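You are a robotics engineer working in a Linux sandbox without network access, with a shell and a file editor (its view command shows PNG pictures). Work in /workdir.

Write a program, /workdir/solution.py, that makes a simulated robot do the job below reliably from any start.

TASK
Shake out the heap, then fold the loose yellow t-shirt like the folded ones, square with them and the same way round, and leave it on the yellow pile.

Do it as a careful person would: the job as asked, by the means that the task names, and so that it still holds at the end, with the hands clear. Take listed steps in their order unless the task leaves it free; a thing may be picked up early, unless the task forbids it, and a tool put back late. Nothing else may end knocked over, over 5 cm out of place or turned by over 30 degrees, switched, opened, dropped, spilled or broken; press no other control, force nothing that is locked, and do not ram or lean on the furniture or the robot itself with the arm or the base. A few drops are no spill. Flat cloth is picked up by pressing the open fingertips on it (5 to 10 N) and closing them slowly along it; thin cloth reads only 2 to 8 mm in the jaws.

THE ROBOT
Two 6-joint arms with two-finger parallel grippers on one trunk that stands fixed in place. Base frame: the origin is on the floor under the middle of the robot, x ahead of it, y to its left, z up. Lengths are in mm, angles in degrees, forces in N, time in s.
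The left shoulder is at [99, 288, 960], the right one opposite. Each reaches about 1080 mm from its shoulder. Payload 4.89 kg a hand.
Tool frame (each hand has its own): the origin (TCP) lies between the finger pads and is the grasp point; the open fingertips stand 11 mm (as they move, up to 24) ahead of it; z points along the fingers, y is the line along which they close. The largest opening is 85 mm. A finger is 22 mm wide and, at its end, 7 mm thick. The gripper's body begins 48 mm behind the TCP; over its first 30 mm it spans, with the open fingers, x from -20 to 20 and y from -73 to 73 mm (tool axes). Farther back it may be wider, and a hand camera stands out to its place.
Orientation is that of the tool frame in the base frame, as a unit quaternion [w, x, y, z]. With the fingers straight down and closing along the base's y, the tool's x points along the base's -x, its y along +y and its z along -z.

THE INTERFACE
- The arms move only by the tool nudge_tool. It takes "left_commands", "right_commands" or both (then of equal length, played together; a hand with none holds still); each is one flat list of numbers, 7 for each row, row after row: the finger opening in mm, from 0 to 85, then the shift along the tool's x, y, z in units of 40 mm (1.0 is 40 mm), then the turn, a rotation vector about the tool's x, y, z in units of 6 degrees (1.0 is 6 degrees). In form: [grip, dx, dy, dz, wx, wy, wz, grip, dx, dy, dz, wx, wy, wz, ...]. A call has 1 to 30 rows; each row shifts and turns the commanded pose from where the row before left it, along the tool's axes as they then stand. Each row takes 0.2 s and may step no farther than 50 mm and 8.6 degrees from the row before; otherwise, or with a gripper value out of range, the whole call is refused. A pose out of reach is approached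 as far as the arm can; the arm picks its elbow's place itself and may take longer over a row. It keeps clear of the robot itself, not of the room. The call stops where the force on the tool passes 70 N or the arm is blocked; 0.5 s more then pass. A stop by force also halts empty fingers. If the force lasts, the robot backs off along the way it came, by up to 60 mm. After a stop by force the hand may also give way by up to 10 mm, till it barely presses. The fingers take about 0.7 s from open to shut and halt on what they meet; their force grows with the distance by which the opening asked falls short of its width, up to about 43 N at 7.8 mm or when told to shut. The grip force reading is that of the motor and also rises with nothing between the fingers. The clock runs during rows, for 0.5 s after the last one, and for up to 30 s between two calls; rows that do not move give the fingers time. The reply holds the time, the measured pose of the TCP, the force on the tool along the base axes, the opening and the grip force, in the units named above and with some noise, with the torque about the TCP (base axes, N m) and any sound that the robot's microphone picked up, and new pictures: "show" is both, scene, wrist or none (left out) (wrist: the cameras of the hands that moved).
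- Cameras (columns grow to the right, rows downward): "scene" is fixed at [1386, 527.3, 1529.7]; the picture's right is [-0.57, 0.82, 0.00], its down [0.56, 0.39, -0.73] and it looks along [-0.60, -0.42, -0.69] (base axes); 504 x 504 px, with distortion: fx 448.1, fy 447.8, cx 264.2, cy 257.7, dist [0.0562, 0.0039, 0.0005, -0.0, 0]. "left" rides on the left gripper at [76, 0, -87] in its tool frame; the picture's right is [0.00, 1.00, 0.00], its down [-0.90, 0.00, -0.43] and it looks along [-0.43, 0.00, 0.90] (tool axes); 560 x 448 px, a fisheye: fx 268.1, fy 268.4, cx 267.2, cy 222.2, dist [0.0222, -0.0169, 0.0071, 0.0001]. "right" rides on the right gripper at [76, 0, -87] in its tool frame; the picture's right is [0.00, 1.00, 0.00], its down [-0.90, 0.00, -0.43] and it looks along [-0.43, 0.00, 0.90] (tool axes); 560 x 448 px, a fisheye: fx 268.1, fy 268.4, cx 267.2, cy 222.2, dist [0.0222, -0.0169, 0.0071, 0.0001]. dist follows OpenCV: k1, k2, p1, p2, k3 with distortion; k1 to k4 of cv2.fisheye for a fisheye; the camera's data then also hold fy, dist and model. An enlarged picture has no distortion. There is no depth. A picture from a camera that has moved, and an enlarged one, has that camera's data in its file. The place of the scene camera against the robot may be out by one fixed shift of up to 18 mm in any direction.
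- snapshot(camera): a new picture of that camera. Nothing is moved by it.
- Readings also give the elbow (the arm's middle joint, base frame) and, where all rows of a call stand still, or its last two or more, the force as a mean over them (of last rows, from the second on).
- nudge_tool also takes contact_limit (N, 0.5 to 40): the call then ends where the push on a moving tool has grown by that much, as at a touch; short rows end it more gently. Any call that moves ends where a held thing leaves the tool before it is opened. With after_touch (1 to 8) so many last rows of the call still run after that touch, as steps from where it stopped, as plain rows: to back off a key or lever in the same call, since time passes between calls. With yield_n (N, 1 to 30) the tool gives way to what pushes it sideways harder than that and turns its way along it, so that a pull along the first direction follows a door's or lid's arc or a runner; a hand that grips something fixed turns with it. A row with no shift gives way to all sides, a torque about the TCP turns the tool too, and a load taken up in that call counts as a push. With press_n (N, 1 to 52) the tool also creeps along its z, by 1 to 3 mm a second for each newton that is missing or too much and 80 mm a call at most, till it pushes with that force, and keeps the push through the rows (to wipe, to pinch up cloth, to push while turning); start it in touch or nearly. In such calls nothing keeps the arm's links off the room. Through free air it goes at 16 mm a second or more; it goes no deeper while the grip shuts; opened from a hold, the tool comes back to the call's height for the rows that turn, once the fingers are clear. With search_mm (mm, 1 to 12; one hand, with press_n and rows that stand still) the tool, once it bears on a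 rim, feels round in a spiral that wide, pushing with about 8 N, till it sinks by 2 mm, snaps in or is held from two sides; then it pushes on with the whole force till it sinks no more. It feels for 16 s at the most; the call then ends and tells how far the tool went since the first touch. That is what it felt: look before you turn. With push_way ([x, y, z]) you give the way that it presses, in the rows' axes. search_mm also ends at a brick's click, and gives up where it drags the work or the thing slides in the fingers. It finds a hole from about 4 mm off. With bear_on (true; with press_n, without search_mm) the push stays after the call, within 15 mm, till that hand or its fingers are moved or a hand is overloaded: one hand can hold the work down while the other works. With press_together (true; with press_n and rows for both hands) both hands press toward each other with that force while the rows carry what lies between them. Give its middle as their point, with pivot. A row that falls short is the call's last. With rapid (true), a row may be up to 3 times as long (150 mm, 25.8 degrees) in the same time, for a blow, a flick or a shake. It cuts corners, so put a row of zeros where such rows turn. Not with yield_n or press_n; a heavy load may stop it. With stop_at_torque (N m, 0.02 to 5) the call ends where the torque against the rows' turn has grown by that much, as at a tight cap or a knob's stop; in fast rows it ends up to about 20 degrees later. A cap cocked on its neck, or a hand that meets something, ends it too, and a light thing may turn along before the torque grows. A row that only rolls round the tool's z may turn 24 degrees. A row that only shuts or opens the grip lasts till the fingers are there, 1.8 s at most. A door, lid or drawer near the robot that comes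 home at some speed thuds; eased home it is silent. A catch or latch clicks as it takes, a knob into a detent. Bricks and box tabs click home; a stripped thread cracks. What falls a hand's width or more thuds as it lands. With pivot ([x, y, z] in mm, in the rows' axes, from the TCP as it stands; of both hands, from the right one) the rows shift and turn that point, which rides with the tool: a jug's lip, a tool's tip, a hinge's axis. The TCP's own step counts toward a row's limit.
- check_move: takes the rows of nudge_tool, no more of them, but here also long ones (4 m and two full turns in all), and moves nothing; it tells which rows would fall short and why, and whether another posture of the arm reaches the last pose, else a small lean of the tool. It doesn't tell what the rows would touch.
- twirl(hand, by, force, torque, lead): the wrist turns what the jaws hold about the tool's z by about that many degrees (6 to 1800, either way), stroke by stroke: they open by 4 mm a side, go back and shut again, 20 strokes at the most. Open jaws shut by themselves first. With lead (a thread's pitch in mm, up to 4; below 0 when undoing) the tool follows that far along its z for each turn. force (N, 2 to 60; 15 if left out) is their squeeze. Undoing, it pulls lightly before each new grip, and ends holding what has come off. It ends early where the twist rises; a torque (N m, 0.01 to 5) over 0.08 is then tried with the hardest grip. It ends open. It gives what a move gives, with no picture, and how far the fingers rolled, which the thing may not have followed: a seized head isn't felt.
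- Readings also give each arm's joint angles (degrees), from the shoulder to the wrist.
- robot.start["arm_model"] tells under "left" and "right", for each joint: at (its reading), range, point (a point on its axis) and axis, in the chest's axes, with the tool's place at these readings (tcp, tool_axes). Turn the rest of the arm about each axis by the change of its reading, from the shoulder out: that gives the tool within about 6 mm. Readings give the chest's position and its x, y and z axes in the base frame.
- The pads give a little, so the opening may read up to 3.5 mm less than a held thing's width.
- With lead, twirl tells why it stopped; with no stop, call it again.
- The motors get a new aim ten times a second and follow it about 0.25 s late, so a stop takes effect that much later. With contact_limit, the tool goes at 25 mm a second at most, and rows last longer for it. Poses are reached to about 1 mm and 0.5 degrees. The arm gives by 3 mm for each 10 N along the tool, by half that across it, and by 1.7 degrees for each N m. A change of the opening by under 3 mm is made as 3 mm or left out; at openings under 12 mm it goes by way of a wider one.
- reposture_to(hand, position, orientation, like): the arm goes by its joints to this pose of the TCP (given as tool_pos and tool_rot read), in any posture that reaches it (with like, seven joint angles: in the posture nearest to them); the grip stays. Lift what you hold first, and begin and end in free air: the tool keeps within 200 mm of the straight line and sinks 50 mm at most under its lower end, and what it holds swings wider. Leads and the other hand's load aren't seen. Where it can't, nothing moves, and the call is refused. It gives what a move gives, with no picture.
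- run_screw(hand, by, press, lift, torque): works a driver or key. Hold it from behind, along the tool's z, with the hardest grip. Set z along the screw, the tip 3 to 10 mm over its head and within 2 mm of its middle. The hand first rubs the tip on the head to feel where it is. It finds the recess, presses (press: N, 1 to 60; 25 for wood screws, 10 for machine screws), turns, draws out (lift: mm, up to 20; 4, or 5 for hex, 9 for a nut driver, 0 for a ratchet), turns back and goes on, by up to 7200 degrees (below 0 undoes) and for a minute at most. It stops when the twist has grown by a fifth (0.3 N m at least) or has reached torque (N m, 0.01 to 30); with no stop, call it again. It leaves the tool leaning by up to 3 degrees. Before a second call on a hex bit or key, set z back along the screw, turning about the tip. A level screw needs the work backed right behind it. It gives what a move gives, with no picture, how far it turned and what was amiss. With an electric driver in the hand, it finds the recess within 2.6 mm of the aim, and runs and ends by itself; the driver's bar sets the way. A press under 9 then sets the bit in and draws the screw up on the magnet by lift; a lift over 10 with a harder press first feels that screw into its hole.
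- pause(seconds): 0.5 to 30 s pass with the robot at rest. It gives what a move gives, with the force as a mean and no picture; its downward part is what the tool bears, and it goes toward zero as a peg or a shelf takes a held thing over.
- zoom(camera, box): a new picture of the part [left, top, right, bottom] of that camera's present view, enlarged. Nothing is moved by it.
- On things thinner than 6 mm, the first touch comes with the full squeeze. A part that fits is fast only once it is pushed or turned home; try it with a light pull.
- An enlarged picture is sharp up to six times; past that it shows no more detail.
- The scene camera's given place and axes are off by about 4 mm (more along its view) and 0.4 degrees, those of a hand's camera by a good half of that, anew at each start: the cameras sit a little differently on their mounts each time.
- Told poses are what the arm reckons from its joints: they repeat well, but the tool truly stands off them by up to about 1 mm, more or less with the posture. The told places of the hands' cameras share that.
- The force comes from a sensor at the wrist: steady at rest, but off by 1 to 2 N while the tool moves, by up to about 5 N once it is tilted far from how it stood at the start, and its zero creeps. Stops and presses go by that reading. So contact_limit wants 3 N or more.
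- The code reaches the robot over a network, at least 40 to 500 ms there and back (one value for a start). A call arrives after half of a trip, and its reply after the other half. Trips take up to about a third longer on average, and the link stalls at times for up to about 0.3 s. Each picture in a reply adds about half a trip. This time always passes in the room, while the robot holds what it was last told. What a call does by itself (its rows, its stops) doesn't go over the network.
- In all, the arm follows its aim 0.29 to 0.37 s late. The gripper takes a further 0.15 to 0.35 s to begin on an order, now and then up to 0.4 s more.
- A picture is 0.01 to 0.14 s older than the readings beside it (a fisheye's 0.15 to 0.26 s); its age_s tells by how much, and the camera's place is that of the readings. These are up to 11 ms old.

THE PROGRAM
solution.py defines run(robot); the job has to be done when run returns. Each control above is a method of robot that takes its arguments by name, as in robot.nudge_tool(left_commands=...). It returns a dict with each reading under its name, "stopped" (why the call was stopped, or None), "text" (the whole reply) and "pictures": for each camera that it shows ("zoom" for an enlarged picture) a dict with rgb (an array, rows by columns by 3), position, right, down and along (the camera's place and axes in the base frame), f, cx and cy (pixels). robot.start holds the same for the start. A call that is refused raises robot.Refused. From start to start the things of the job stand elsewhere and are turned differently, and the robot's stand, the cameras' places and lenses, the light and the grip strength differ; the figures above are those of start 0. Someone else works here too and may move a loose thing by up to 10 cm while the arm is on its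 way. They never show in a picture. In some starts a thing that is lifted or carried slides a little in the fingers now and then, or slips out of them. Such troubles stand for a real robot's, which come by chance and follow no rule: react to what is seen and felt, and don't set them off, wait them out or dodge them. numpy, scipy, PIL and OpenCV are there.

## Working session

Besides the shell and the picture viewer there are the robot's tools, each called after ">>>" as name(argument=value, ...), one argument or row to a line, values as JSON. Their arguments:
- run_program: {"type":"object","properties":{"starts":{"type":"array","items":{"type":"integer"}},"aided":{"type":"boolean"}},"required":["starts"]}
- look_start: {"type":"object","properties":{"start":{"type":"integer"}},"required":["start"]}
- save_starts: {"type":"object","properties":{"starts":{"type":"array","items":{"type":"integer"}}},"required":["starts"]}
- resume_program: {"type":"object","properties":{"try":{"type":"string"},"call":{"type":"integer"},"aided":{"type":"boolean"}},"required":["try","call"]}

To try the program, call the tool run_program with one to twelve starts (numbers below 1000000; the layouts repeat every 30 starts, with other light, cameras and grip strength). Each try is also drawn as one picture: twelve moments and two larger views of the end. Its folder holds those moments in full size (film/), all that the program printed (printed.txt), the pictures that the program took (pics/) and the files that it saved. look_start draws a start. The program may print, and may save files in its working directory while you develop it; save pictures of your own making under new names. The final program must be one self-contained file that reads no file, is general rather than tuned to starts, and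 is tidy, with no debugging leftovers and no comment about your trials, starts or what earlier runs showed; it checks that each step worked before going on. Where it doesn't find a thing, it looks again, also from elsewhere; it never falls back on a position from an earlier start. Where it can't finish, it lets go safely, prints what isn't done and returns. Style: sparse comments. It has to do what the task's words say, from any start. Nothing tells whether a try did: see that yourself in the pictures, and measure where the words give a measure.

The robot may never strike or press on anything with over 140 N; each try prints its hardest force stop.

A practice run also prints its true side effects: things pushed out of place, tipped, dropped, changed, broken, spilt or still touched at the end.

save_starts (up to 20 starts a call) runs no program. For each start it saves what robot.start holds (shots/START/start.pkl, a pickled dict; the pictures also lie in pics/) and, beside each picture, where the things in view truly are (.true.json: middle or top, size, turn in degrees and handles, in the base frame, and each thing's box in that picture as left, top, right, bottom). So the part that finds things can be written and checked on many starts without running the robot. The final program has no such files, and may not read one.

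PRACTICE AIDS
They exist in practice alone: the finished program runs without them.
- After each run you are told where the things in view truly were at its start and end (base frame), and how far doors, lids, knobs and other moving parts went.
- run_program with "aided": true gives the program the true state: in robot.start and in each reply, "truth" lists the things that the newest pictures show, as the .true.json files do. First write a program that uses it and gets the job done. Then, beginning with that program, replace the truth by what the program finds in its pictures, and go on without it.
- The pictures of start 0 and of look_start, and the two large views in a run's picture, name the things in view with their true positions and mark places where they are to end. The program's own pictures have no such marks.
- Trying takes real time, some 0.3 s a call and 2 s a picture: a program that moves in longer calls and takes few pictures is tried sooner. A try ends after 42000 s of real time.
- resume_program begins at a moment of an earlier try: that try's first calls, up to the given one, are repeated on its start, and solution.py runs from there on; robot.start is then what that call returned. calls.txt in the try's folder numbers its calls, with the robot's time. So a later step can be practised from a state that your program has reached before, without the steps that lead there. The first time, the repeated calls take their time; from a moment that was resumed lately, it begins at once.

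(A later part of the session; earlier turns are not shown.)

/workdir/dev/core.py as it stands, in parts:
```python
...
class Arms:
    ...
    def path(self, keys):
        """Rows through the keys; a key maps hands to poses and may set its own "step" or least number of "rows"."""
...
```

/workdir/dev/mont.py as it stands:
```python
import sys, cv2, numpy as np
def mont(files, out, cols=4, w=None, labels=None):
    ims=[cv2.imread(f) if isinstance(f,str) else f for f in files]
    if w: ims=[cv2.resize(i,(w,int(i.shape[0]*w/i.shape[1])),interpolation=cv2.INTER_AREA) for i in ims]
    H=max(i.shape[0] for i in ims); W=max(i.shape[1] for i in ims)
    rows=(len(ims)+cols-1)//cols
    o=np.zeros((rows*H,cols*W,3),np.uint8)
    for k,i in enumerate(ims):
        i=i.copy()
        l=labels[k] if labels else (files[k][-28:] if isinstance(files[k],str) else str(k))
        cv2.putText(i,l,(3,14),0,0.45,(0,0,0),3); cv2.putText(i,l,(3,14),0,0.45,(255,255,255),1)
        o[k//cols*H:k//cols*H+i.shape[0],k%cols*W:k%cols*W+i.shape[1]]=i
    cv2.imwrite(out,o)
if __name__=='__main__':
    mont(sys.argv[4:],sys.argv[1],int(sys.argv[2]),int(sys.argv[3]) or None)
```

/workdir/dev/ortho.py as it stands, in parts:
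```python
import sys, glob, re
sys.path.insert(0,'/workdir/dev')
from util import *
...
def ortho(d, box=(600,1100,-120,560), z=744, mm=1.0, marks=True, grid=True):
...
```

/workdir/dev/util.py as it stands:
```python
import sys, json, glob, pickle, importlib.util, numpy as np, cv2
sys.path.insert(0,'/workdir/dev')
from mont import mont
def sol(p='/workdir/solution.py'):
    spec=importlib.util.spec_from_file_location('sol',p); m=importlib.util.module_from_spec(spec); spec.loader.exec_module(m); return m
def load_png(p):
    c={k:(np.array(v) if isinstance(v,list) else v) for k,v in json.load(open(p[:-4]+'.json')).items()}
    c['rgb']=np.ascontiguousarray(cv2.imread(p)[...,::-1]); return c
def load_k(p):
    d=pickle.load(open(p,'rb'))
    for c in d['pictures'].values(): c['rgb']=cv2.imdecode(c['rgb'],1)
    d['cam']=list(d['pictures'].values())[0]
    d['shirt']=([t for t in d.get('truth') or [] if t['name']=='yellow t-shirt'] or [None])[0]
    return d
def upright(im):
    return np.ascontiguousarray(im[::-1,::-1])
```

>>> run_program(
  starts=[0,1,2,3,4,5,6,7,8,9,10,12],
  aided=true,
)

```text
start 0: the program ran to its end; ended at 117 s after 37 calls; force stops 0; side effects: none; picture: runs/011_start0/film.png
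truly, at the start (base frame, mm): yellow pile top [856.0, -89.0, 808.0], turned -108.0 degrees; yellow t-shirt middle [796.0, 349.0, 772.0], its own corners (two of the hem, then the upper outer ends) [[711.0, 334.0, 742.0], [788.0, 353.0, 741.0], [844.0, 251.0, 741.0], [739.0, 423.0, 741.0]], the middle of its top edge [886.0, 322.0, 742.0], 20% lying open; folded yellow t-shirt middle [816.0, -196.0, 777.0], turned -107.0 degrees; folded yellow t-shirt middle [825.0, -195.0, 756.0], turned -109.0 degrees
truly, at the end (base frame, mm): yellow pile top [856.0, -89.0, 808.0], turned -108.0 degrees; yellow t-shirt middle [907.0, 285.0, 750.0], its own corners (two of the hem, then the upper outer ends) [[931.0, 3.0, 745.0], [758.0, 183.0, 742.0], [906.0, 493.0, 741.0], [780.0, 277.0, 742.0]], the middle of its top edge [947.0, 461.0, 768.0], 45% lying open; folded yellow t-shirt middle [816.0, -196.0, 777.0], turned -107.0 degrees; folded yellow t-shirt middle [825.0, -195.0, 756.0], turned -109.0 degrees; shirt board middle [822.0, -193.0, 743.0], turned -108.0 degrees
not done: the shirt would not lie flat

start 1: the program ran to its end; ended at 145 s after 47 calls; force stops 0; side effects: none; picture: runs/011_start1/film.png
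truly, at the start (base frame, mm): yellow pile top [747.0, -98.0, 808.0], turned -82.0 degrees; yellow t-shirt middle [794.0, 331.0, 772.0], its own corners (two of the hem, then the upper outer ends) [[879.0, 346.0, 742.0], [802.0, 327.0, 741.0], [746.0, 429.0, 741.0], [851.0, 257.0, 741.0]], the middle of its top edge [704.0, 358.0, 742.0], 21% lying open; folded yellow t-shirt middle [759.0, -213.0, 777.0], turned -80.0 degrees; folded yellow t-shirt middle [770.0, -201.0, 756.0], turned -83.0 degrees; shirt board middle [763.0, -207.0, 743.0], turned -82.0 degrees
truly, at the end (base frame, mm): yellow pile top [747.0, -98.0, 808.0], turned -82.0 degrees; yellow t-shirt middle [666.0, -205.0, 759.0], its own corners (two of the hem, then the upper outer ends) [[837.0, -111.0, 801.0], [867.0, -284.0, 789.0], [580.0, -353.0, 715.0], [587.0, -127.0, 673.0]], the middle of its top edge [599.0, -225.0, 629.0], 40% lying open; folded yellow t-shirt middle [759.0, -213.0, 777.0], turned -80.0 degrees; folded yellow t-shirt middle [770.0, -201.0, 756.0], turned -83.0 degrees; shirt board middle [763.0, -207.0, 743.0], turned -82.0 degrees

start 2: the program ran to its end; ended at 121 s after 46 calls; force stops 0; side effects: club tee is still touched; picture: runs/011_start2/film.png
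truly, at the start (base frame, mm): yellow pile top [826.0, -170.0, 808.0], turned -104.0 degrees; yellow t-shirt middle [794.0, 331.0, 772.0], its own corners (two of the hem, then the upper outer ends) [[879.0, 346.0, 742.0], [802.0, 327.0, 741.0], [746.0, 429.0, 741.0], [851.0, 257.0, 741.0]], the middle of its top edge [704.0, 358.0, 742.0], 21% lying open; folded yellow t-shirt middle [793.0, -280.0, 777.0], turned -103.0 degrees; folded yellow t-shirt middle [803.0, -280.0, 756.0], turned -106.0 degrees; shirt board middle [799.0, -276.0, 743.0], turned -104.0 degrees
truly, at the end (base frame, mm): yellow pile top [826.0, -170.0, 808.0], turned -104.0 degrees; yellow t-shirt middle [859.0, 203.0, 754.0], its own corners (two of the hem, then the upper outer ends) [[1048.0, 288.0, 775.0], [1009.0, 60.0, 800.0], [748.0, 157.0, 818.0], [788.0, 388.0, 743.0]], the middle of its top edge [660.0, 228.0, 743.0], 63% lying open; folded yellow t-shirt middle [803.0, -280.0, 756.0], turned -106.0 degrees; shirt board middle [799.0, -276.0, 743.0], turned -104.0 degrees; folded yellow t-shirt middle [793.0, -280.0, 777.0], turned -103.0 degrees
not done: an arm was held up

start 3: the program ran to its end; ended at 126 s after 48 calls; force stops 0; side effects: none; picture: runs/011_start3/film.png
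truly, at the start (base frame, mm): yellow pile top [822.0, -82.0, 808.0], turned -99.0 degrees; yellow t-shirt middle [792.0, 354.0, 772.0], its own corners (two of the hem, then the upper outer ends) [[802.0, 397.0, 741.0], [821.0, 348.0, 742.0], [804.0, 241.0, 741.0], [738.0, 392.0, 741.0]], the middle of its top edge [790.0, 319.0, 783.0], 20% lying open
truly, at the end (base frame, mm): yellow pile top [822.0, -82.0, 808.0], turned -99.0 degrees; yellow t-shirt middle [777.0, -171.0, 799.0], its own corners (two of the hem, then the upper outer ends) [[874.0, -141.0, 795.0], [868.0, -294.0, 798.0], [782.0, -128.0, 805.0], [755.0, -60.0, 742.0]], the middle of its top edge [876.0, -224.0, 815.0], 30% lying open; folded yellow t-shirt middle [799.0, -194.0, 777.0], turned -98.0 degrees; folded yellow t-shirt middle [809.0, -198.0, 756.0], turned -100.0 degrees; shirt board middle [805.0, -190.0, 743.0], turned -99.0 degrees

start 4: the program ran to its end; ended at 123 s after 40 calls; force stops 0; side effects: none; picture: runs/011_start4/film.png
truly, at the start (base frame, mm): yellow pile top [743.0, -160.0, 808.0], turned -83.0 degrees; yellow t-shirt middle [796.0, 349.0, 772.0], its own corners (two of the hem, then the upper outer ends) [[711.0, 334.0, 742.0], [788.0, 353.0, 741.0], [844.0, 251.0, 741.0], [739.0, 423.0, 741.0]], the middle of its top edge [886.0, 322.0, 742.0], 20% lying open; folded yellow t-shirt middle [752.0, -274.0, 777.0], turned -82.0 degrees
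truly, at the end (base frame, mm): yellow pile top [743.0, -160.0, 808.0], turned -83.0 degrees; yellow t-shirt middle [908.0, 153.0, 748.0], its own corners (two of the hem, then the upper outer ends) [[735.0, 302.0, 742.0], [771.0, 30.0, 741.0], [961.0, -12.0, 744.0], [980.0, 363.0, 750.0]], the middle of its top edge [852.0, 158.0, 746.0], 57% lying open; folded yellow t-shirt middle [752.0, -274.0, 777.0], turned -82.0 degrees; folded yellow t-shirt middle [764.0, -264.0, 756.0], turned -84.0 degrees; shirt board middle [757.0, -269.0, 743.0], turned -83.0 degrees
not done: the shirt would not lie flat

start 5: the program ran to its end; ended at 93 s after 29 calls; force stops 0; side effects: none; picture: runs/011_start5/film.png
truly, at the start (base frame, mm): yellow pile top [818.0, -157.0, 808.0], turned -109.0 degrees; yellow t-shirt middle [794.0, 331.0, 772.0], its own corners (two of the hem, then the upper outer ends) [[879.0, 346.0, 742.0], [802.0, 327.0, 741.0], [746.0, 429.0, 741.0], [851.0, 257.0, 741.0]], the middle of its top edge [704.0, 358.0, 742.0], 21% lying open; folded yellow t-shirt middle [776.0, -264.0, 777.0], turned -108.0 degrees; folded yellow t-shirt middle [785.0, -263.0, 756.0], turned -110.0 degrees
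truly, at the end (base frame, mm): yellow pile top [818.0, -157.0, 808.0], turned -109.0 degrees; yellow t-shirt middle [832.0, 202.0, 748.0], its own corners (two of the hem, then the upper outer ends) [[1040.0, 288.0, 765.0], [1012.0, 48.0, 752.0], [739.0, 169.0, 775.0], [733.0, 388.0, 744.0]], the middle of its top edge [631.0, 208.0, 742.0], 69% lying open; folded yellow t-shirt middle [776.0, -264.0, 777.0], turned -108.0 degrees; folded yellow t-shirt middle [785.0, -263.0, 756.0], turned -110.0 degrees; shirt board middle [782.0, -261.0, 743.0], turned -109.0 degrees
not done: a side is out of reach

start 6: the program ran to its end; ended at 114 s after 40 calls; force stops 0; side effects: none; picture: runs/011_start6/film.png
truly, at the start (base frame, mm): yellow pile top [800.0, -196.0, 808.0], turned -75.0 degrees; yellow t-shirt middle [798.0, 326.0, 772.0], its own corners (two of the hem, then the upper outer ends) [[788.0, 283.0, 741.0], [769.0, 332.0, 742.0], [786.0, 439.0, 741.0], [852.0, 288.0, 741.0]], the middle of its top edge [800.0, 361.0, 783.0], 19% lying open; folded yellow t-shirt middle [825.0, -308.0, 777.0], turned -74.0 degrees
truly, at the end (base frame, mm): yellow pile top [800.0, -196.0, 808.0], turned -75.0 degrees; yellow t-shirt middle [899.0, 188.0, 748.0], its own corners (two of the hem, then the upper outer ends) [[704.0, 352.0, 742.0], [717.0, 42.0, 744.0], [969.0, -10.0, 744.0], [972.0, 419.0, 750.0]], the middle of its top edge [891.0, 179.0, 750.0], 67% lying open; folded yellow t-shirt middle [825.0, -308.0, 777.0], turned -74.0 degrees; folded yellow t-shirt middle [834.0, -297.0, 756.0], turned -76.0 degrees; shirt board middle [828.0, -302.0, 743.0], turned -75.0 degrees
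not done: the shirt would not lie flat

start 7: the program ran to its end; ended at 179 s after 63 calls; force stops 0; side effects: none; picture: runs/011_start7/film.png
truly, at the start (base frame, mm): yellow pile top [777.0, -160.0, 808.0], turned -64.0 degrees; yellow t-shirt middle [794.0, 331.0, 772.0], its own corners (two of the hem, then the upper outer ends) [[879.0, 346.0, 742.0], [802.0, 327.0, 741.0], [746.0, 429.0, 741.0], [851.0, 257.0, 741.0]], the middle of its top edge [704.0, 358.0, 742.0], 21% lying open; folded yellow t-shirt middle [822.0, -266.0, 777.0], turned -63.0 degrees; folded yellow t-shirt middle [829.0, -261.0, 756.0], turned -65.0 degrees; shirt board middle [825.0, -259.0, 743.0], turned -64.0 degrees
truly, at the end (base frame, mm): yellow pile top [777.0, -160.0, 808.0], turned -64.0 degrees; yellow t-shirt middle [797.0, -252.0, 800.0], its own corners (two of the hem, then the upper outer ends) [[875.0, -147.0, 802.0], [942.0, -344.0, 749.0], [818.0, -304.0, 793.0], [733.0, -172.0, 744.0]], the middle of its top edge [886.0, -204.0, 802.0], 30% lying open; folded yellow t-shirt middle [822.0, -266.0, 777.0], turned -63.0 degrees; folded yellow t-shirt middle [829.0, -261.0, 756.0], turned -65.0 degrees; shirt board middle [825.0, -259.0, 743.0], turned -64.0 degrees

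start 8: the program ran to its end; ended at 119 s after 40 calls; force stops 0; side effects: none; picture: runs/011_start8/film.png
truly, at the start (base frame, mm): yellow pile top [745.0, -111.0, 808.0], turned -58.0 degrees; yellow t-shirt middle [794.0, 331.0, 772.0], its own corners (two of the hem, then the upper outer ends) [[879.0, 346.0, 742.0], [802.0, 327.0, 741.0], [746.0, 429.0, 741.0], [851.0, 257.0, 741.0]], the middle of its top edge [704.0, 359.0, 742.0], 21% lying open; folded yellow t-shirt middle [801.0, -211.0, 777.0], turned -57.0 degrees; folded yellow t-shirt middle [806.0, -206.0, 756.0], turned -60.0 degrees; shirt board middle [803.0, -204.0, 743.0], turned -58.0 degrees
truly, at the end (base frame, mm): yellow pile top [745.0, -111.0, 808.0], turned -58.0 degrees; yellow t-shirt middle [861.0, 165.0, 746.0], its own corners (two of the hem, then the upper outer ends) [[1027.0, 285.0, 765.0], [992.0, -5.0, 765.0], [748.0, -14.0, 741.0], [794.0, 394.0, 741.0]], the middle of its top edge [661.0, 192.0, 742.0], 83% lying open; folded yellow t-shirt middle [801.0, -211.0, 777.0], turned -57.0 degrees; folded yellow t-shirt middle [806.0, -206.0, 756.0], turned -60.0 degrees; shirt board middle [803.0, -204.0, 743.0], turned -58.0 degrees
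not done: the shirt would not lie flat

start 9: the program ran to its end; ended at 110 s after 37 calls; force stops 0; side effects: none; picture: runs/011_start9/film.png
truly, at the start (base frame, mm): yellow pile top [814.0, -112.0, 808.0], turned -83.0 degrees; yellow t-shirt middle [792.0, 354.0, 772.0], its own corners (two of the hem, then the upper outer ends) [[802.0, 397.0, 741.0], [821.0, 348.0, 742.0], [804.0, 241.0, 741.0], [738.0, 392.0, 741.0]], the middle of its top edge [790.0, 319.0, 783.0], 20% lying open
truly, at the end (base frame, mm): yellow pile top [814.0, -112.0, 808.0], turned -83.0 degrees; yellow t-shirt middle [871.0, 234.0, 747.0], its own corners (two of the hem, then the upper outer ends) [[958.0, 488.0, 743.0], [793.0, 283.0, 741.0], [957.0, -10.0, 748.0], [683.0, 358.0, 746.0]], the middle of its top edge [769.0, 109.0, 742.0], 60% lying open; folded yellow t-shirt middle [823.0, -226.0, 777.0], turned -82.0 degrees; folded yellow t-shirt middle [834.0, -216.0, 756.0], turned -84.0 degrees; shirt board middle [827.0, -221.0, 743.0], turned -83.0 degrees
not done: the shirt would not lie flat

start 10: the program ran to its end; ended at 107 s after 37 calls; force stops 0; side effects: none; picture: runs/011_start10/film.png
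truly, at the start (base frame, mm): yellow pile top [865.0, -150.0, 808.0], turned -112.0 degrees; yellow t-shirt middle [794.0, 331.0, 772.0], its own corners (two of the hem, then the upper outer ends) [[879.0, 346.0, 742.0], [802.0, 327.0, 741.0], [746.0, 429.0, 741.0], [851.0, 257.0, 741.0]], the middle of its top edge [704.0, 358.0, 742.0], 21% lying open; folded yellow t-shirt middle [818.0, -254.0, 777.0], turned -110.0 degrees; folded yellow t-shirt middle [827.0, -251.0, 756.0], turned -113.0 degrees
truly, at the end (base frame, mm): yellow pile top [865.0, -150.0, 808.0], turned -112.0 degrees; yellow t-shirt middle [882.0, 163.0, 749.0], its own corners (two of the hem, then the upper outer ends) [[704.0, 317.0, 743.0], [756.0, 15.0, 741.0], [941.0, 13.0, 749.0], [939.0, 379.0, 741.0]], the middle of its top edge [830.0, 170.0, 749.0], 57% lying open; folded yellow t-shirt middle [818.0, -254.0, 777.0], turned -110.0 degrees; folded yellow t-shirt middle [827.0, -251.0, 756.0], turned -113.0 degrees; shirt board middle [825.0, -252.0, 743.0], turned -112.0 degrees
not done: the shirt would not lie flat

start 12: the program ran to its end; ended at 114 s after 37 calls; force stops 0; side effects: none; picture: runs/011_start12/film.png
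truly, at the start (base frame, mm): yellow pile top [769.0, -183.0, 808.0], turned -73.0 degrees; yellow t-shirt middle [792.0, 354.0, 772.0], its own corners (two of the hem, then the upper outer ends) [[802.0, 397.0, 741.0], [821.0, 348.0, 742.0], [804.0, 241.0, 741.0], [738.0, 392.0, 741.0]], the middle of its top edge [790.0, 319.0, 783.0], 20% lying open
truly, at the end (base frame, mm): yellow pile top [769.0, -183.0, 808.0], turned -73.0 degrees; yellow t-shirt middle [894.0, 205.0, 749.0], its own corners (two of the hem, then the upper outer ends) [[971.0, -22.0, 743.0], [752.0, 155.0, 741.0], [946.0, 434.0, 750.0], [740.0, 127.0, 749.0]], the middle of its top edge [867.0, 346.0, 742.0], 45% lying open; folded yellow t-shirt middle [798.0, -294.0, 777.0], turned -72.0 degrees; folded yellow t-shirt middle [807.0, -283.0, 756.0], turned -74.0 degrees; shirt board middle [801.0, -288.0, 743.0], turned -73.0 degrees
not done: the shirt would not lie flat
```

```bash
cd /workdir; cat > dev/rows.py <<'E'
# rows.py OUT RUN MM box tagpattern starts... : one row per start
import sys, glob, re
sys.path.insert(0,'/workdir/dev')
from util import *
from ortho import ortho
out,run,mm,box,pat=sys.argv[1:6]; box=tuple(int(v) for v in box.split(','))
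rows=[]
for s in sys.argv[6:]:
    fs=[f for f in sorted(glob.glob(f'/workdir/runs/{run}_start{s}/k*.pkl')) if re.search(r'_(%s)\.pkl'%pat,f)]
    ims=[]
    for f in fs:
        im=ortho(load_k(f),box,mm=float(mm),grid=False)[0]
        cv2.putText(im,'s%s %s'%(s,f.split('/')[-1][:-4]),(2,12),0,0.4,(0,0,0),3);cv2.putText(im,'s%s %s'%(s,f.split('/')[-1][:-4]),(2,12),0,0.4,(255,255,255),1)
        ims.append(im)
    if ims: rows.append(np.hstack(ims))
W=max(r.shape[1] for r in rows)
cv2.imwrite(out,np.vstack([np.pad(r,((0,2),(0,W-r.shape[1]),(0,0))) for r in rows]))
E
python dev/rows.py view/a.png 011 2.1 560,1100,-80,580 spread 0 1 2 3 4 5; python dev/rows.py view/b.png 011 2.1 560,1100,-80,580 spread 6 7 8 9 10 12; for s in 0 1 2 3 4 5 6 7 8 9 10 12; do echo "== $s $(grep variant runs/011_start$s/log.txt)"; grep "^fit\|^step\|^span\|EMPTY" runs/011_start$s/log.txt | cut -c1-150 | sed "s/'//g; s/array//; s/\[left, right\]//" | tr '\n' '|' | sed 's/|fit/\nfit/g' | cut -c1-210; echo; done
```

```text
== 0 variant {'hem': 0, 'shake': 1, 'half': 65, 'stack': 'u'}
fit [481.2, 215.0] 21.84 176.46 0.2 156.0 hem [0.0, 0.0] neck 0.97|step [left] trail
fit [571.0, 30.9] 70.49 280.35 0.32 2696.0 hem [0.0, 0.57] neck 0.0|step  {drop: 300, give: 90, right_end: (945, 0), angle: 0}|span 392.61 418.56
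fit [947.1, -4.6] 81.32 463.4 0.48 1424.0 hem [1.0, 0.0] neck 0.3|step  {drop: 300, give: 90, right_end: (945, 0), angle: 0}|span 415.76 460.12
fit [865.4, 58.7] 62.75 617.82 0.54 1208.0 hem [1.0, 0.37] neck 0.0|step [left] trail
fit [730.1, 495.7] 250.15 191.25 0.3 3716.0 hem [1.0, 0.0] neck 0.0|step  {drop: 300, give: 90, right_end: (945, 0), angle: 0}|span 450.8 486.48
fit [863.2, 82.4] 49.09 160.38 0.35 8012.0 hem [1.0, 0.29] neck 0.0|

== 1 variant {'hem': 1, 'shake': 1, 'half': 'v', 'stack': 'v'}
fit [476.2, 353.7] 20.85 180.85 0.2 1304.0 hem [0.0, 0.0] neck 0.0|step [left] trail
fit [877.0, 428.2] 268.08 158.66 0.35 4084.0 hem [0.0, 0.94] neck 0.0|step  {drop: 300, give: 90, right_end: (945, 0), angle: 0}|span 416.92 476.36
fit [664.9, 221.4] 6.09 653.47 0.71 712.0 hem [1.0, 1.0] neck 0.0|step  {drop: 420, give: 25, right_end: ([973.98371584,   3.1256672 ]), angle: -10, shake: 1, sweep: 1}|span 289.75 304.75
fit [1034.5, 151.2] 170.81 832.2 0.95 2948.0 hem [1.0, 1.0] neck 0.8
fit [1038.1, 136.0] 172.25 566.12 0.7 2196.0 [[-162.0, 92.0], [-163.0, 81.0], [-169.0, 81.0], [-243.0, 73.0], [-177.0, 67.0]]
fit [1034.9, 156.8] 172.17 469.99 0.85 244.0 [[-96.0, 97.0], [-82.0, 90.0], [-70.0, 90.0], [-81.0, 84.0], [-57.0, 77.0]]|EMPTY
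fit [733.4, 229.6] 353.74 334.89 0.97 3356.0|

== 2 variant {'hem': 0, 'shake': 0, 'half': 35, 'stack': 'v'}
fit [472.6, 350.3] 21.58 188.36 0.19 1172.0 hem [0.0, 0.0] neck 0.0|step [left] trail
fit [1101.3, 84.1] 161.19 319.9 0.3 1596.0 hem [0.0, 0.0] neck 1.0|step  {drop: 300, give: 90, right_end: (945, 0), angle: 0}|span 419.39 464.72
fit [660.8, 197.3] 6.07 649.83 0.7 1104.0 hem [1.0, 1.0] neck 0.0|step  {drop: 420, give: 25, right_end: ([991.71025539,   0.        ]), angle: -10, shake: 0, sweep: 0}|span 277.39 276.24
fit [1046.5, 140.7] 170.82 391.22 0.81 2176.0 hem [1.0, 0.4] neck 0.0|step  {drop: 320, give: 70, right_end: (965, 0), angle: 0}|span 434.19 494.19
fit [667.3, 241.4] 2.54 647.81 0.72 1060.0 hem [1.0, 1.0] neck 0.0|step  {drop: 420, give: 25, right_end: ([991.71025539,   0.        ]), angle: -10, shake: 0, sweep: 0}|span 288.53 303.53
fit [1047.7, 157.8] 169.33 479.71 0.82 768.0 hem [1.0, 1.0] neck 0.0|

== 3 variant {'hem': 1, 'shake': 0, 'half': 65, 'stack': 'u'}
fit [982.0, 106.4] 99.78 136.13 0.19 1304.0 hem [0.0, 0.0] neck 0.0|step [left] trail
fit [774.4, 423.5] 249.77 226.79 0.33 788.0 hem [1.0, 0.0] neck 0.23|step  {drop: 300, give: 90, right_end: (945, 0), angle: 0}|span 401.15 451.71
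fit [671.0, 217.6] 3.95 480.2 0.69 1932.0 hem [1.0, 1.0] neck 0.0|step  {drop: 420, give: 25, right_end: ([969.4109907,  13.1256672]), angle: -10, shake: 0, sweep: 1}|span 283.03 298.03
fit [1026.1, 145.6] 168.97 864.16 0.92 80.0 hem [1.0, 1.0] neck 0.57
fit [1040.0, 137.4] 172.59 515.36 0.68 548.0 [[-158.0, 100.0], [-164.0, 88.0], [-171.0, 81.0], [-243.0, 68.0], [-166.0, 57.0]]
fit [1022.6, 147.8] 168.2 461.88 0.84 712.0 [[-99.0, 105.0], [-91.0, 96.0], [-72.0, 95.0], [-71.0, 96.0], [-33.0, 95.0]]
fit [760.1, 166.9] 349.98 219.27 0.93 6516.0|

== 4 variant {'hem': 0, 'shake': 1, 'half': 'v', 'stack': 'u'}
fit [1042.1, 596.3] 205.25 177.31 0.21 1596.0 hem [0.0, 0.0] neck 0.1|step [left] trail
fit [622.1, 401.7] 309.07 317.06 0.4 180.0 hem [1.0, 0.0] neck 0.0|step  {drop: 300, give: 90, right_end: (945, 0), angle: 0}|span 471.69 529.78
fit [1109.6, 361.6] 215.75 651.09 0.61 1488.0 hem [0.0, 0.43] neck 1.0|step  {drop: 320, give: 70, right_end: (965, 0), angle: 0}|span 442.22 487.91
fit [695.4, 254.9] 3.64 554.68 0.72 1412.0 hem [1.0, 1.0] neck 0.0|step  {drop: 420, give: 25, right_end: ([991.71025539,   0.        ]), angle: -10, shake: 1, sweep: 0}|span 289.1 291.57
fit [1097.6, 150.1] 174.87 424.92 0.79 212.0 hem [0.39, 0.69] neck 1.0|step  {drop: 320, give: 70, right_end: (965, 0), angle: 0}|span 323.94 374.02
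fit [737.5, 142.3] 1.35 286.89 0.59 2668.0 hem [1.0, 0.8] neck 0.0|

== 5 variant {'hem': 1, 'shake': 1, 'half': 35, 'stack': 'u'}
fit [475.0, 349.0] 21.79 186.95 0.19 1192.0 hem [0.0, 0.0] neck 0.0|step [left] trail
fit [1100.9, 96.9] 148.8 194.97 0.29 3816.0 hem [0.0, 0.0] neck 0.82|step  {drop: 300, give: 90, right_end: (945, 0), angle: 0}|span 415.45 452.7
fit [667.1, 190.5] 0.04 635.26 0.69 768.0 hem [1.0, 1.0] neck 0.0|step  {drop: 420, give: 25, right_end: ([973.98371584,   3.1256672 ]), angle: -10, shake: 1, sweep: 1}|span 288.7 301.83
fit [1030.5, 151.7] 171.24 539.95 0.86 40.0 hem [1.0, 1.0] neck 0.45
fit [1048.5, 132.4] 170.18 444.47 0.67 88.0 [[-156.0, 96.0], [-165.0, 78.0], [-167.0, 85.0], [-202.0, 82.0], [-134.0, 77.0]]|

== 6 variant {'hem': 0, 'shake': 0, 'half': 65, 'stack': 'v'}
fit [742.0, 646.8] 256.27 177.21 0.19 528.0 hem [0.0, 0.0] neck 0.0|step [left] trail
fit [1022.3, 95.0] 172.53 271.67 0.37 3624.0 hem [0.0, 0.0] neck 1.0|step  {drop: 300, give: 90, right_end: (945, 0), angle: 0}|span 398.9 472.27
fit [1100.2, 361.4] 223.13 612.95 0.55 1456.0 hem [0.0, 0.43] neck 1.0|step  {drop: 320, give: 70, right_end: (965, 0), angle: 0}|span 394.49 427.09
fit [678.9, 208.3] 0.28 568.6 0.69 232.0 hem [1.0, 1.0] neck 0.0|step  {drop: 420, give: 25, right_end: ([991.71025539,   0.        ]), angle: -10, shake: 0, sweep: 0}|span 276.26 284.49
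fit [1078.9, 91.4] 164.19 421.3 0.81 296.0 hem [0.11, 0.37] neck 1.0|step  {drop: 320, give: 70, right_end: (965, 0), angle: 0}|span 379.11 439.11
fit [702.2, 182.3] 1.95 490.29 0.67 556.0 hem [1.0, 1.0] neck 0.0|

== 7 variant {'hem': 1, 'shake': 0, 'half': 'v', 'stack': 'u'}
fit [477.6, 350.8] 21.19 181.87 0.19 1136.0 hem [0.0, 0.0] neck 0.0|step [left] trail
fit [1120.4, 246.3] 192.39 206.64 0.3 4188.0 hem [0.0, 0.0] neck 0.45|step  {drop: 300, give: 90, right_end: (945, 0), angle: 0}|span 386.22 455.04
fit [1104.3, 414.9] 232.07 385.79 0.46 800.0 hem [0.0, 0.43] neck 0.0|step  {drop: 300, give: 90, right_end: (945, 0), angle: 0}|span 436.24 497.45
fit [1114.2, 341.9] 217.14 572.13 0.55 1356.0 hem [0.0, 0.34] neck 0.93|step  {drop: 320, give: 70, right_end: (965, 0), angle: 0}|span 417.35 459.2
fit [691.7, 191.8] 1.11 551.98 0.66 616.0 hem [1.0, 1.0] neck 0.0|step  {drop: 420, give: 25, right_end: ([973.98371584,   3.1256672 ]), angle: -10, shake: 0, sweep: 1}|span 291.41 306.41
fit [1030.3, 145.9] 171.09 810.52 0.92 388.0 hem [1.0, 1.0] neck 1.0
fit [1040.3, 127.5] 170.44 627.19 0.7 516.0 [[-164.0, 105.0], [-164.0, 92.0], [-166.0, 79.0], [-227.0, 76.0], [-175.0, 67.0]]
fit [1031.1, 146.6] 167.64 362.39 0.89 3588.0 [[-98.0, 132.0], [-88.0, 103.0], [-72.0, 97.0], [-90.0, 97.0], [-47.0, 91.0]]
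fit [732.7, 181.3] 346.31 289.02 0.95 6072.0|

== 8 variant {'hem': 0, 'shake': 1, 'half': 65, 'stack': 'v'}
fit [1004.3, 612.0] 253.23 189.87 0.19 1116.0 hem [0.0, 0.0] neck 0.03|step [left] trail
fit [907.8, 351.5] 259.09 197.0 0.33 4040.0 hem [0.0, 1.0] neck 0.0|step  {drop: 300, give: 90, right_end: (945, 0), angle: 0}|span 423.2 473.3
fit [673.4, 216.4] 357.12 570.81 0.69 808.0 hem [1.0, 1.0] neck 0.0|step  {drop: 420, give: 25, right_end: ([991.71025539,   0.        ]), angle: -10, shake: 1, sweep: 0}|span 280.51 285.35
fit [1085.7, 141.4] 169.21 577.58 0.81 360.0 hem [0.39, 0.43] neck 1.0|step  {drop: 320, give: 70, right_end: (965, 0), angle: 0}|span 385.42 445.42
fit [682.7, 257.5] 356.22 616.82 0.67 1352.0 hem [1.0, 1.0] neck 0.0|step  {drop: 420, give: 25, right_end: ([991.71025539,   0.        ]), angle: -10, shake: 1, sweep: 0}|span 284.2 278.92
fit [1083.2, 119.4] 172.33 481.07 0.83 716.0 hem [0.33, 0.49] neck 0.85|

== 9 variant {'hem': 1, 'shake': 1, 'half': 65, 'stack': 'u'}
fit [686.7, 42.7] 91.49 175.26 0.2 884.0 hem [0.0, 0.0] neck 0.07|step [left] trail
fit [482.4, 375.2] 328.74 239.5 0.32 6716.0 hem [0.0, 0.0] neck 1.0|step  {drop: 300, give: 90, right_end: (945, 0), angle: 0}|span 441.78 489.37
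fit [852.3, 395.2] 321.07 297.28 0.4 2216.0 hem [0.78, 0.86] neck 0.0|step  {drop: 300, give: 90, right_end: (945, 0), angle: 0}|span 471.69 510.23
fit [878.8, 378.4] 316.85 161.21 0.31 4868.0 hem [0.61, 1.0] neck 0.0|step [left] trail
fit [710.8, 394.9] 301.18 245.5 0.3 928.0 hem [0.92, 0.0] neck 0.0|step  {drop: 300, give: 90, right_end: (945, 0), angle: 0}|span 459.05 512.94
fit [1090.4, 381.8] 220.55 703.47 0.59 1336.0 hem [0.0, 0.69] neck 1.0|

== 10 variant {'hem': 0, 'shake': 0, 'half': 35, 'stack': 'u'}
fit [475.0, 351.0] 21.29 182.81 0.19 1320.0 hem [0.0, 0.0] neck 0.0|step [left] trail
fit [443.2, 298.3] 343.13 275.14 0.28 1052.0 hem [0.0, 0.0] neck 0.93|step  {drop: 300, give: 90, right_end: (945, 0), angle: 0}|span 424.96 482.27
fit [683.0, 232.8] 353.36 547.25 0.71 1268.0 hem [1.0, 1.0] neck 0.0|step  {drop: 420, give: 25, right_end: ([991.71025539,   0.        ]), angle: -10, shake: 0, sweep: 0}|span 285.18 290.18
fit [1054.0, 153.0] 172.64 354.6 0.76 440.0 hem [1.0, 0.91] neck 0.0|step [left] trail
fit [1054.2, 177.7] 183.84 253.37 0.32 2220.0 hem [0.0, 0.0] neck 0.85|step  {drop: 300, give: 90, right_end: (945, 0), angle: 0}|span 359.79 401.53
fit [974.0, 147.5] 178.91 326.61 0.55 4228.0 hem [1.0, 0.83] neck 0.0|

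== 12 variant {'hem': 1, 'shake': 0, 'half': 65, 'stack': 'v'}
fit [1022.2, 145.8] 109.11 136.58 0.18 2956.0 hem [0.0, 0.0] neck 0.0|step [left] trail
fit [1098.1, 122.2] 167.64 151.3 0.34 7348.0 hem [0.0, 0.0] neck 0.65|step  {drop: 300, give: 90, right_end: (945, 0), angle: 0}|span 422.78 502.78
fit [1129.8, 415.3] 220.39 425.44 0.53 3756.0 hem [0.0, 0.2] neck 1.0|step [left] trail
fit [782.0, -65.9] 83.27 240.49 0.3 52.0 hem [0.83, 0.0] neck 0.4|step  {drop: 300, give: 90, right_end: (945, 0), angle: 0}|span 385.87 447.8
fit [1150.8, 88.3] 148.18 215.77 0.4 3096.0 hem [0.0, 0.0] neck 0.78|step  {drop: 300, give: 90, right_end: (945, 0), angle: 0}|span 422.46 457.07
fit [1129.1, 16.0] 128.37 281.81 0.37 7628.0 hem [0.28, 0.0] neck 0.8|
```

View /workdir/view/a.png

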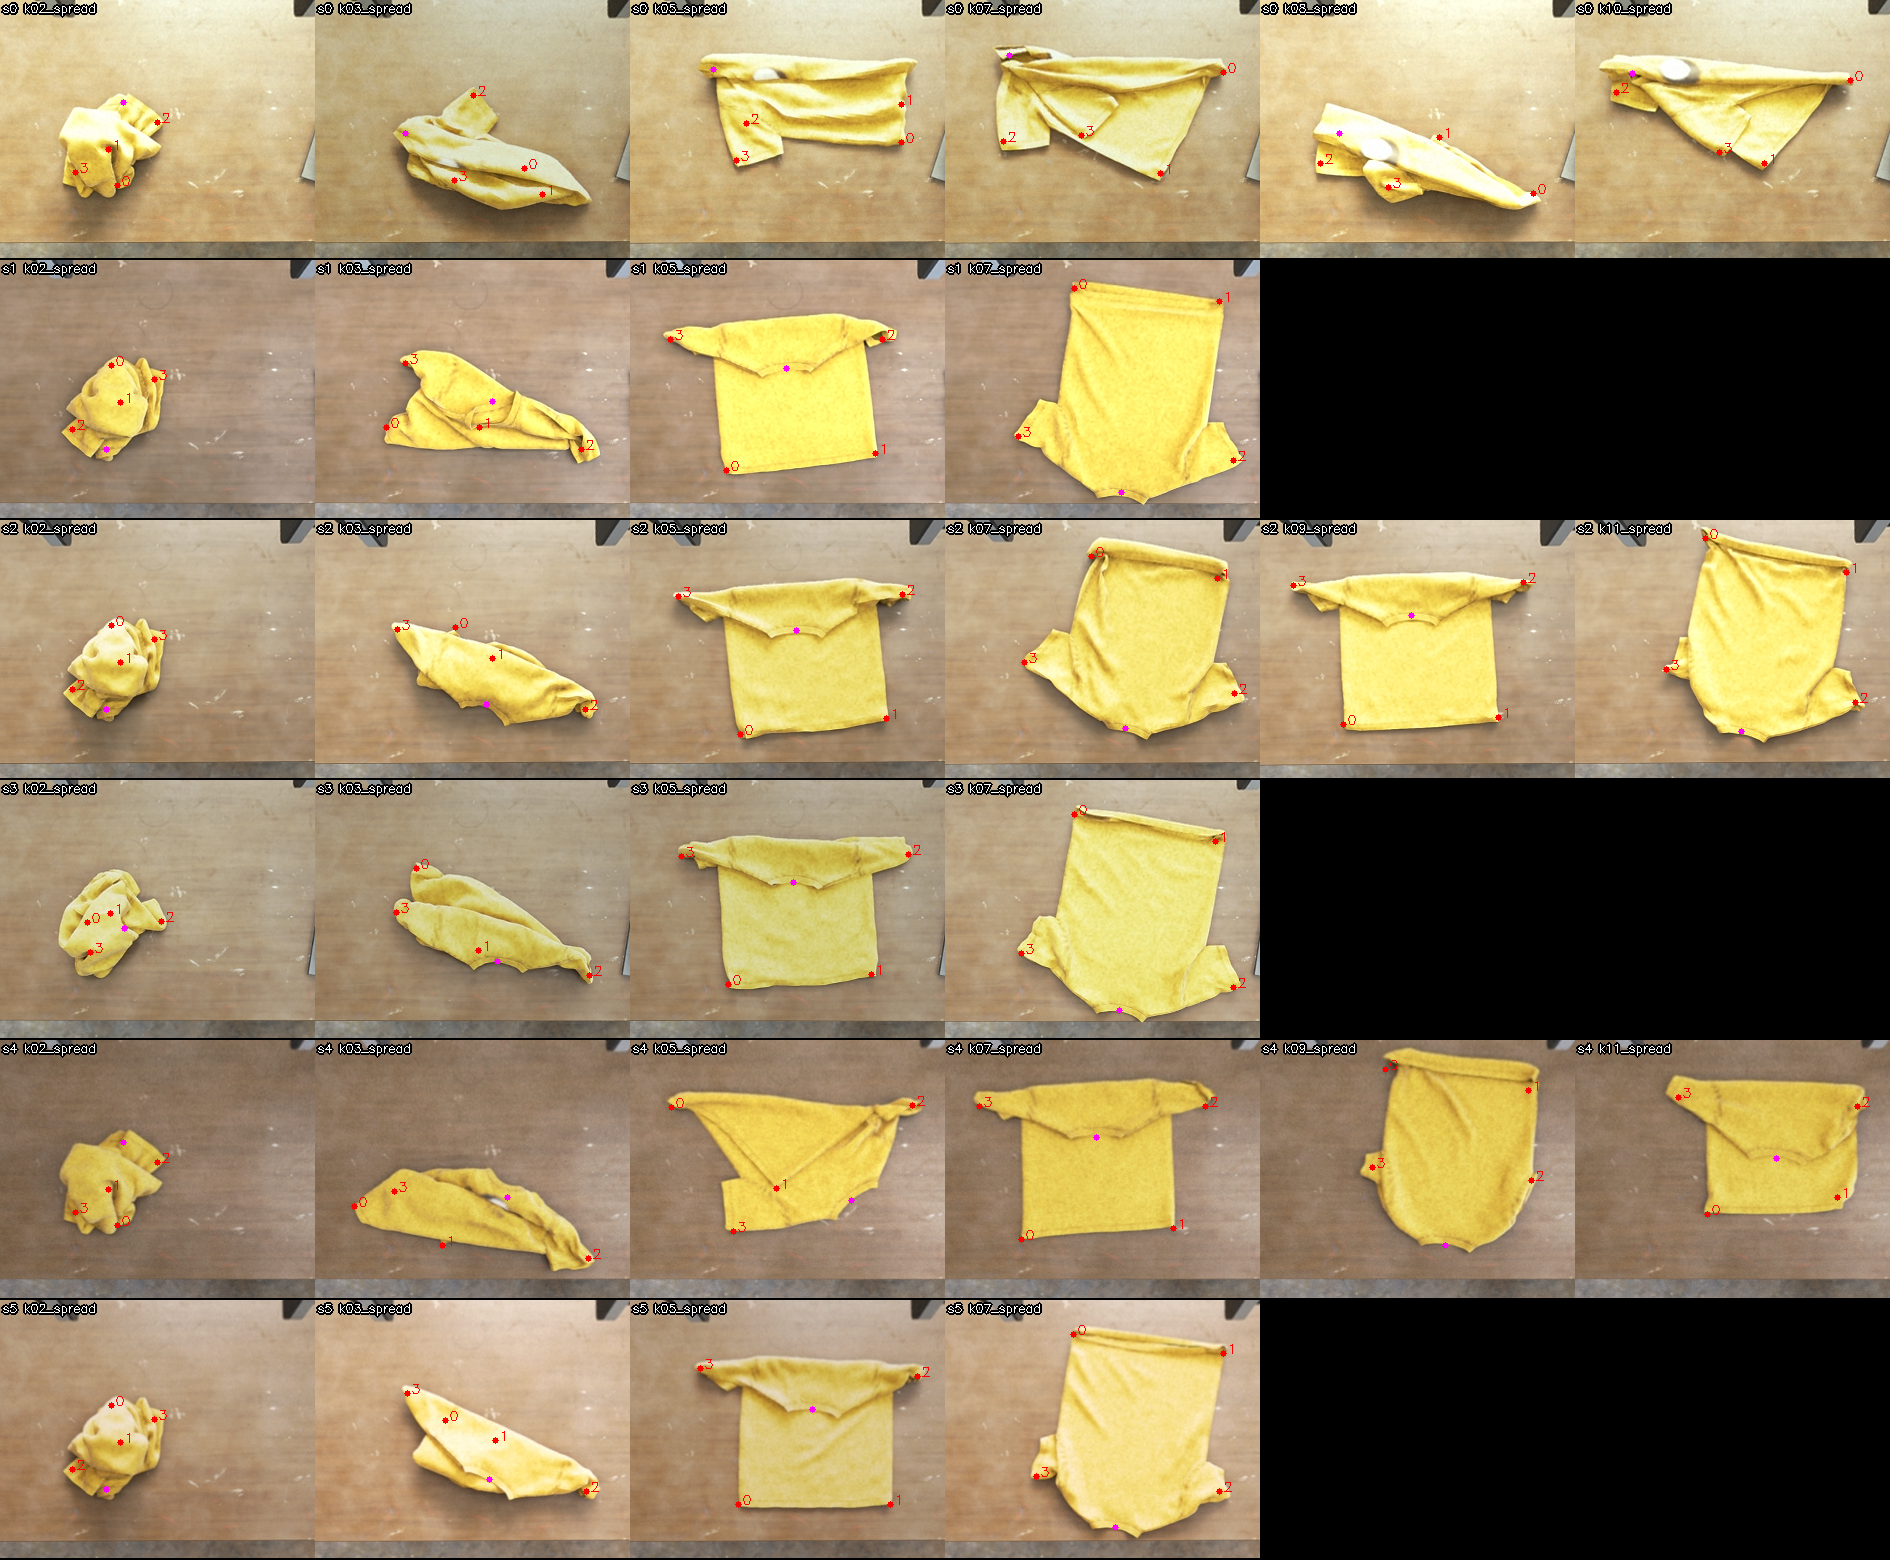

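View /workdir/view/b.png

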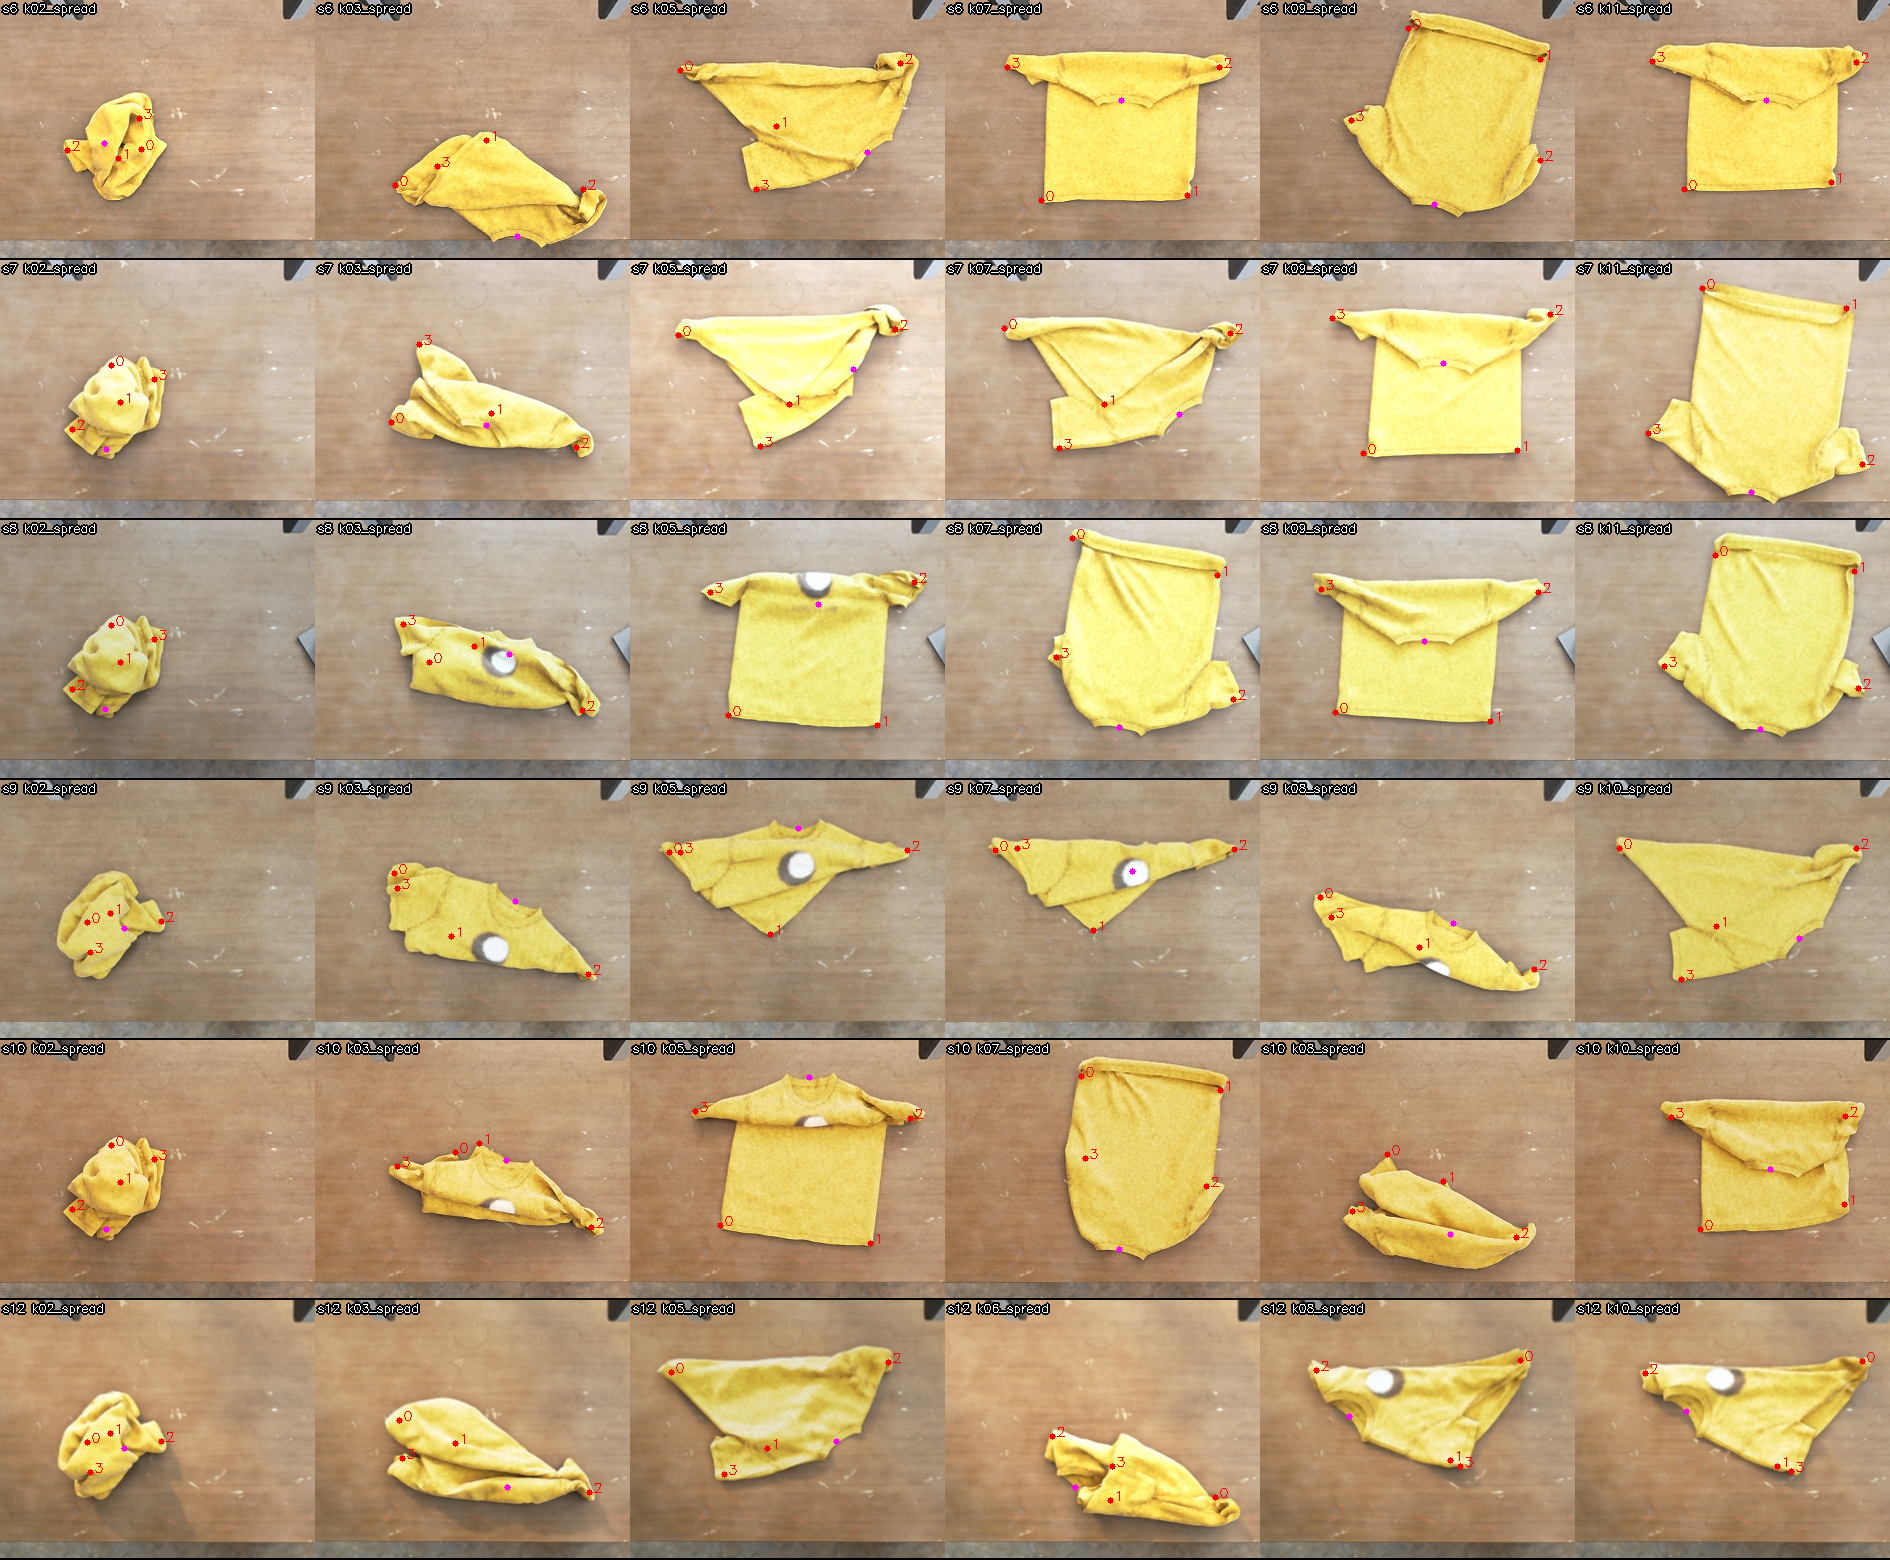

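```bash
cd /workdir; ls -la --time-style=full-iso runs/011_start*/log.txt | cut -c30-80; python dev/rows.py view/a.png 011 1.15 560,1090,-80,470 'side|half' 1 3 7; cat > /tmp/p.py <<'E'
import sys; sys.path.insert(0,'/workdir/dev')
from util import *
from ortho import ortho
ims=[];labs=[]
for s in (1,3,7):
    for t in ('half_scene','carry_scene','end','end_scene'):
        d=load_k(glob.glob(f'/workdir/runs/011_start{s}/k*[0-9]_{t}.pkl')[0]); im=d['cam']['rgb'][...,::-1].copy()
        if 'scene' in t: im=im[60:400,40:440]
        else: im=ortho(d,(580,1000,-430,-10),790,1.0,grid=False)[0]
        ims.append(im); labs.append(f's{s} {t}')
mont(ims,'/workdir/view/b.png',4,420,labs)
E
python /tmp/p.py
```

```text
9 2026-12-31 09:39:26.233273283 +0000 runs/011_star
9 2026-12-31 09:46:33.637254089 +0000 runs/011_star
2 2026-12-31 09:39:18.677273623 +0000 runs/011_star
9 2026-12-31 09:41:24.429267975 +0000 runs/011_star
8 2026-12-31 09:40:54.448221257 +0000 runs/011_star
1 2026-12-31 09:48:58.941247564 +0000 runs/011_star
4 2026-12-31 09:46:16.605254854 +0000 runs/011_star
8 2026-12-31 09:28:12.693303531 +0000 runs/011_star
2 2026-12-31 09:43:46.389261600 +0000 runs/011_star
0 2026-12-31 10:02:40.589210664 +0000 runs/011_star
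3 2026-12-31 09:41:17.193268300 +0000 runs/011_star
5 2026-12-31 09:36:29.681281212 +0000 runs/011_star
```

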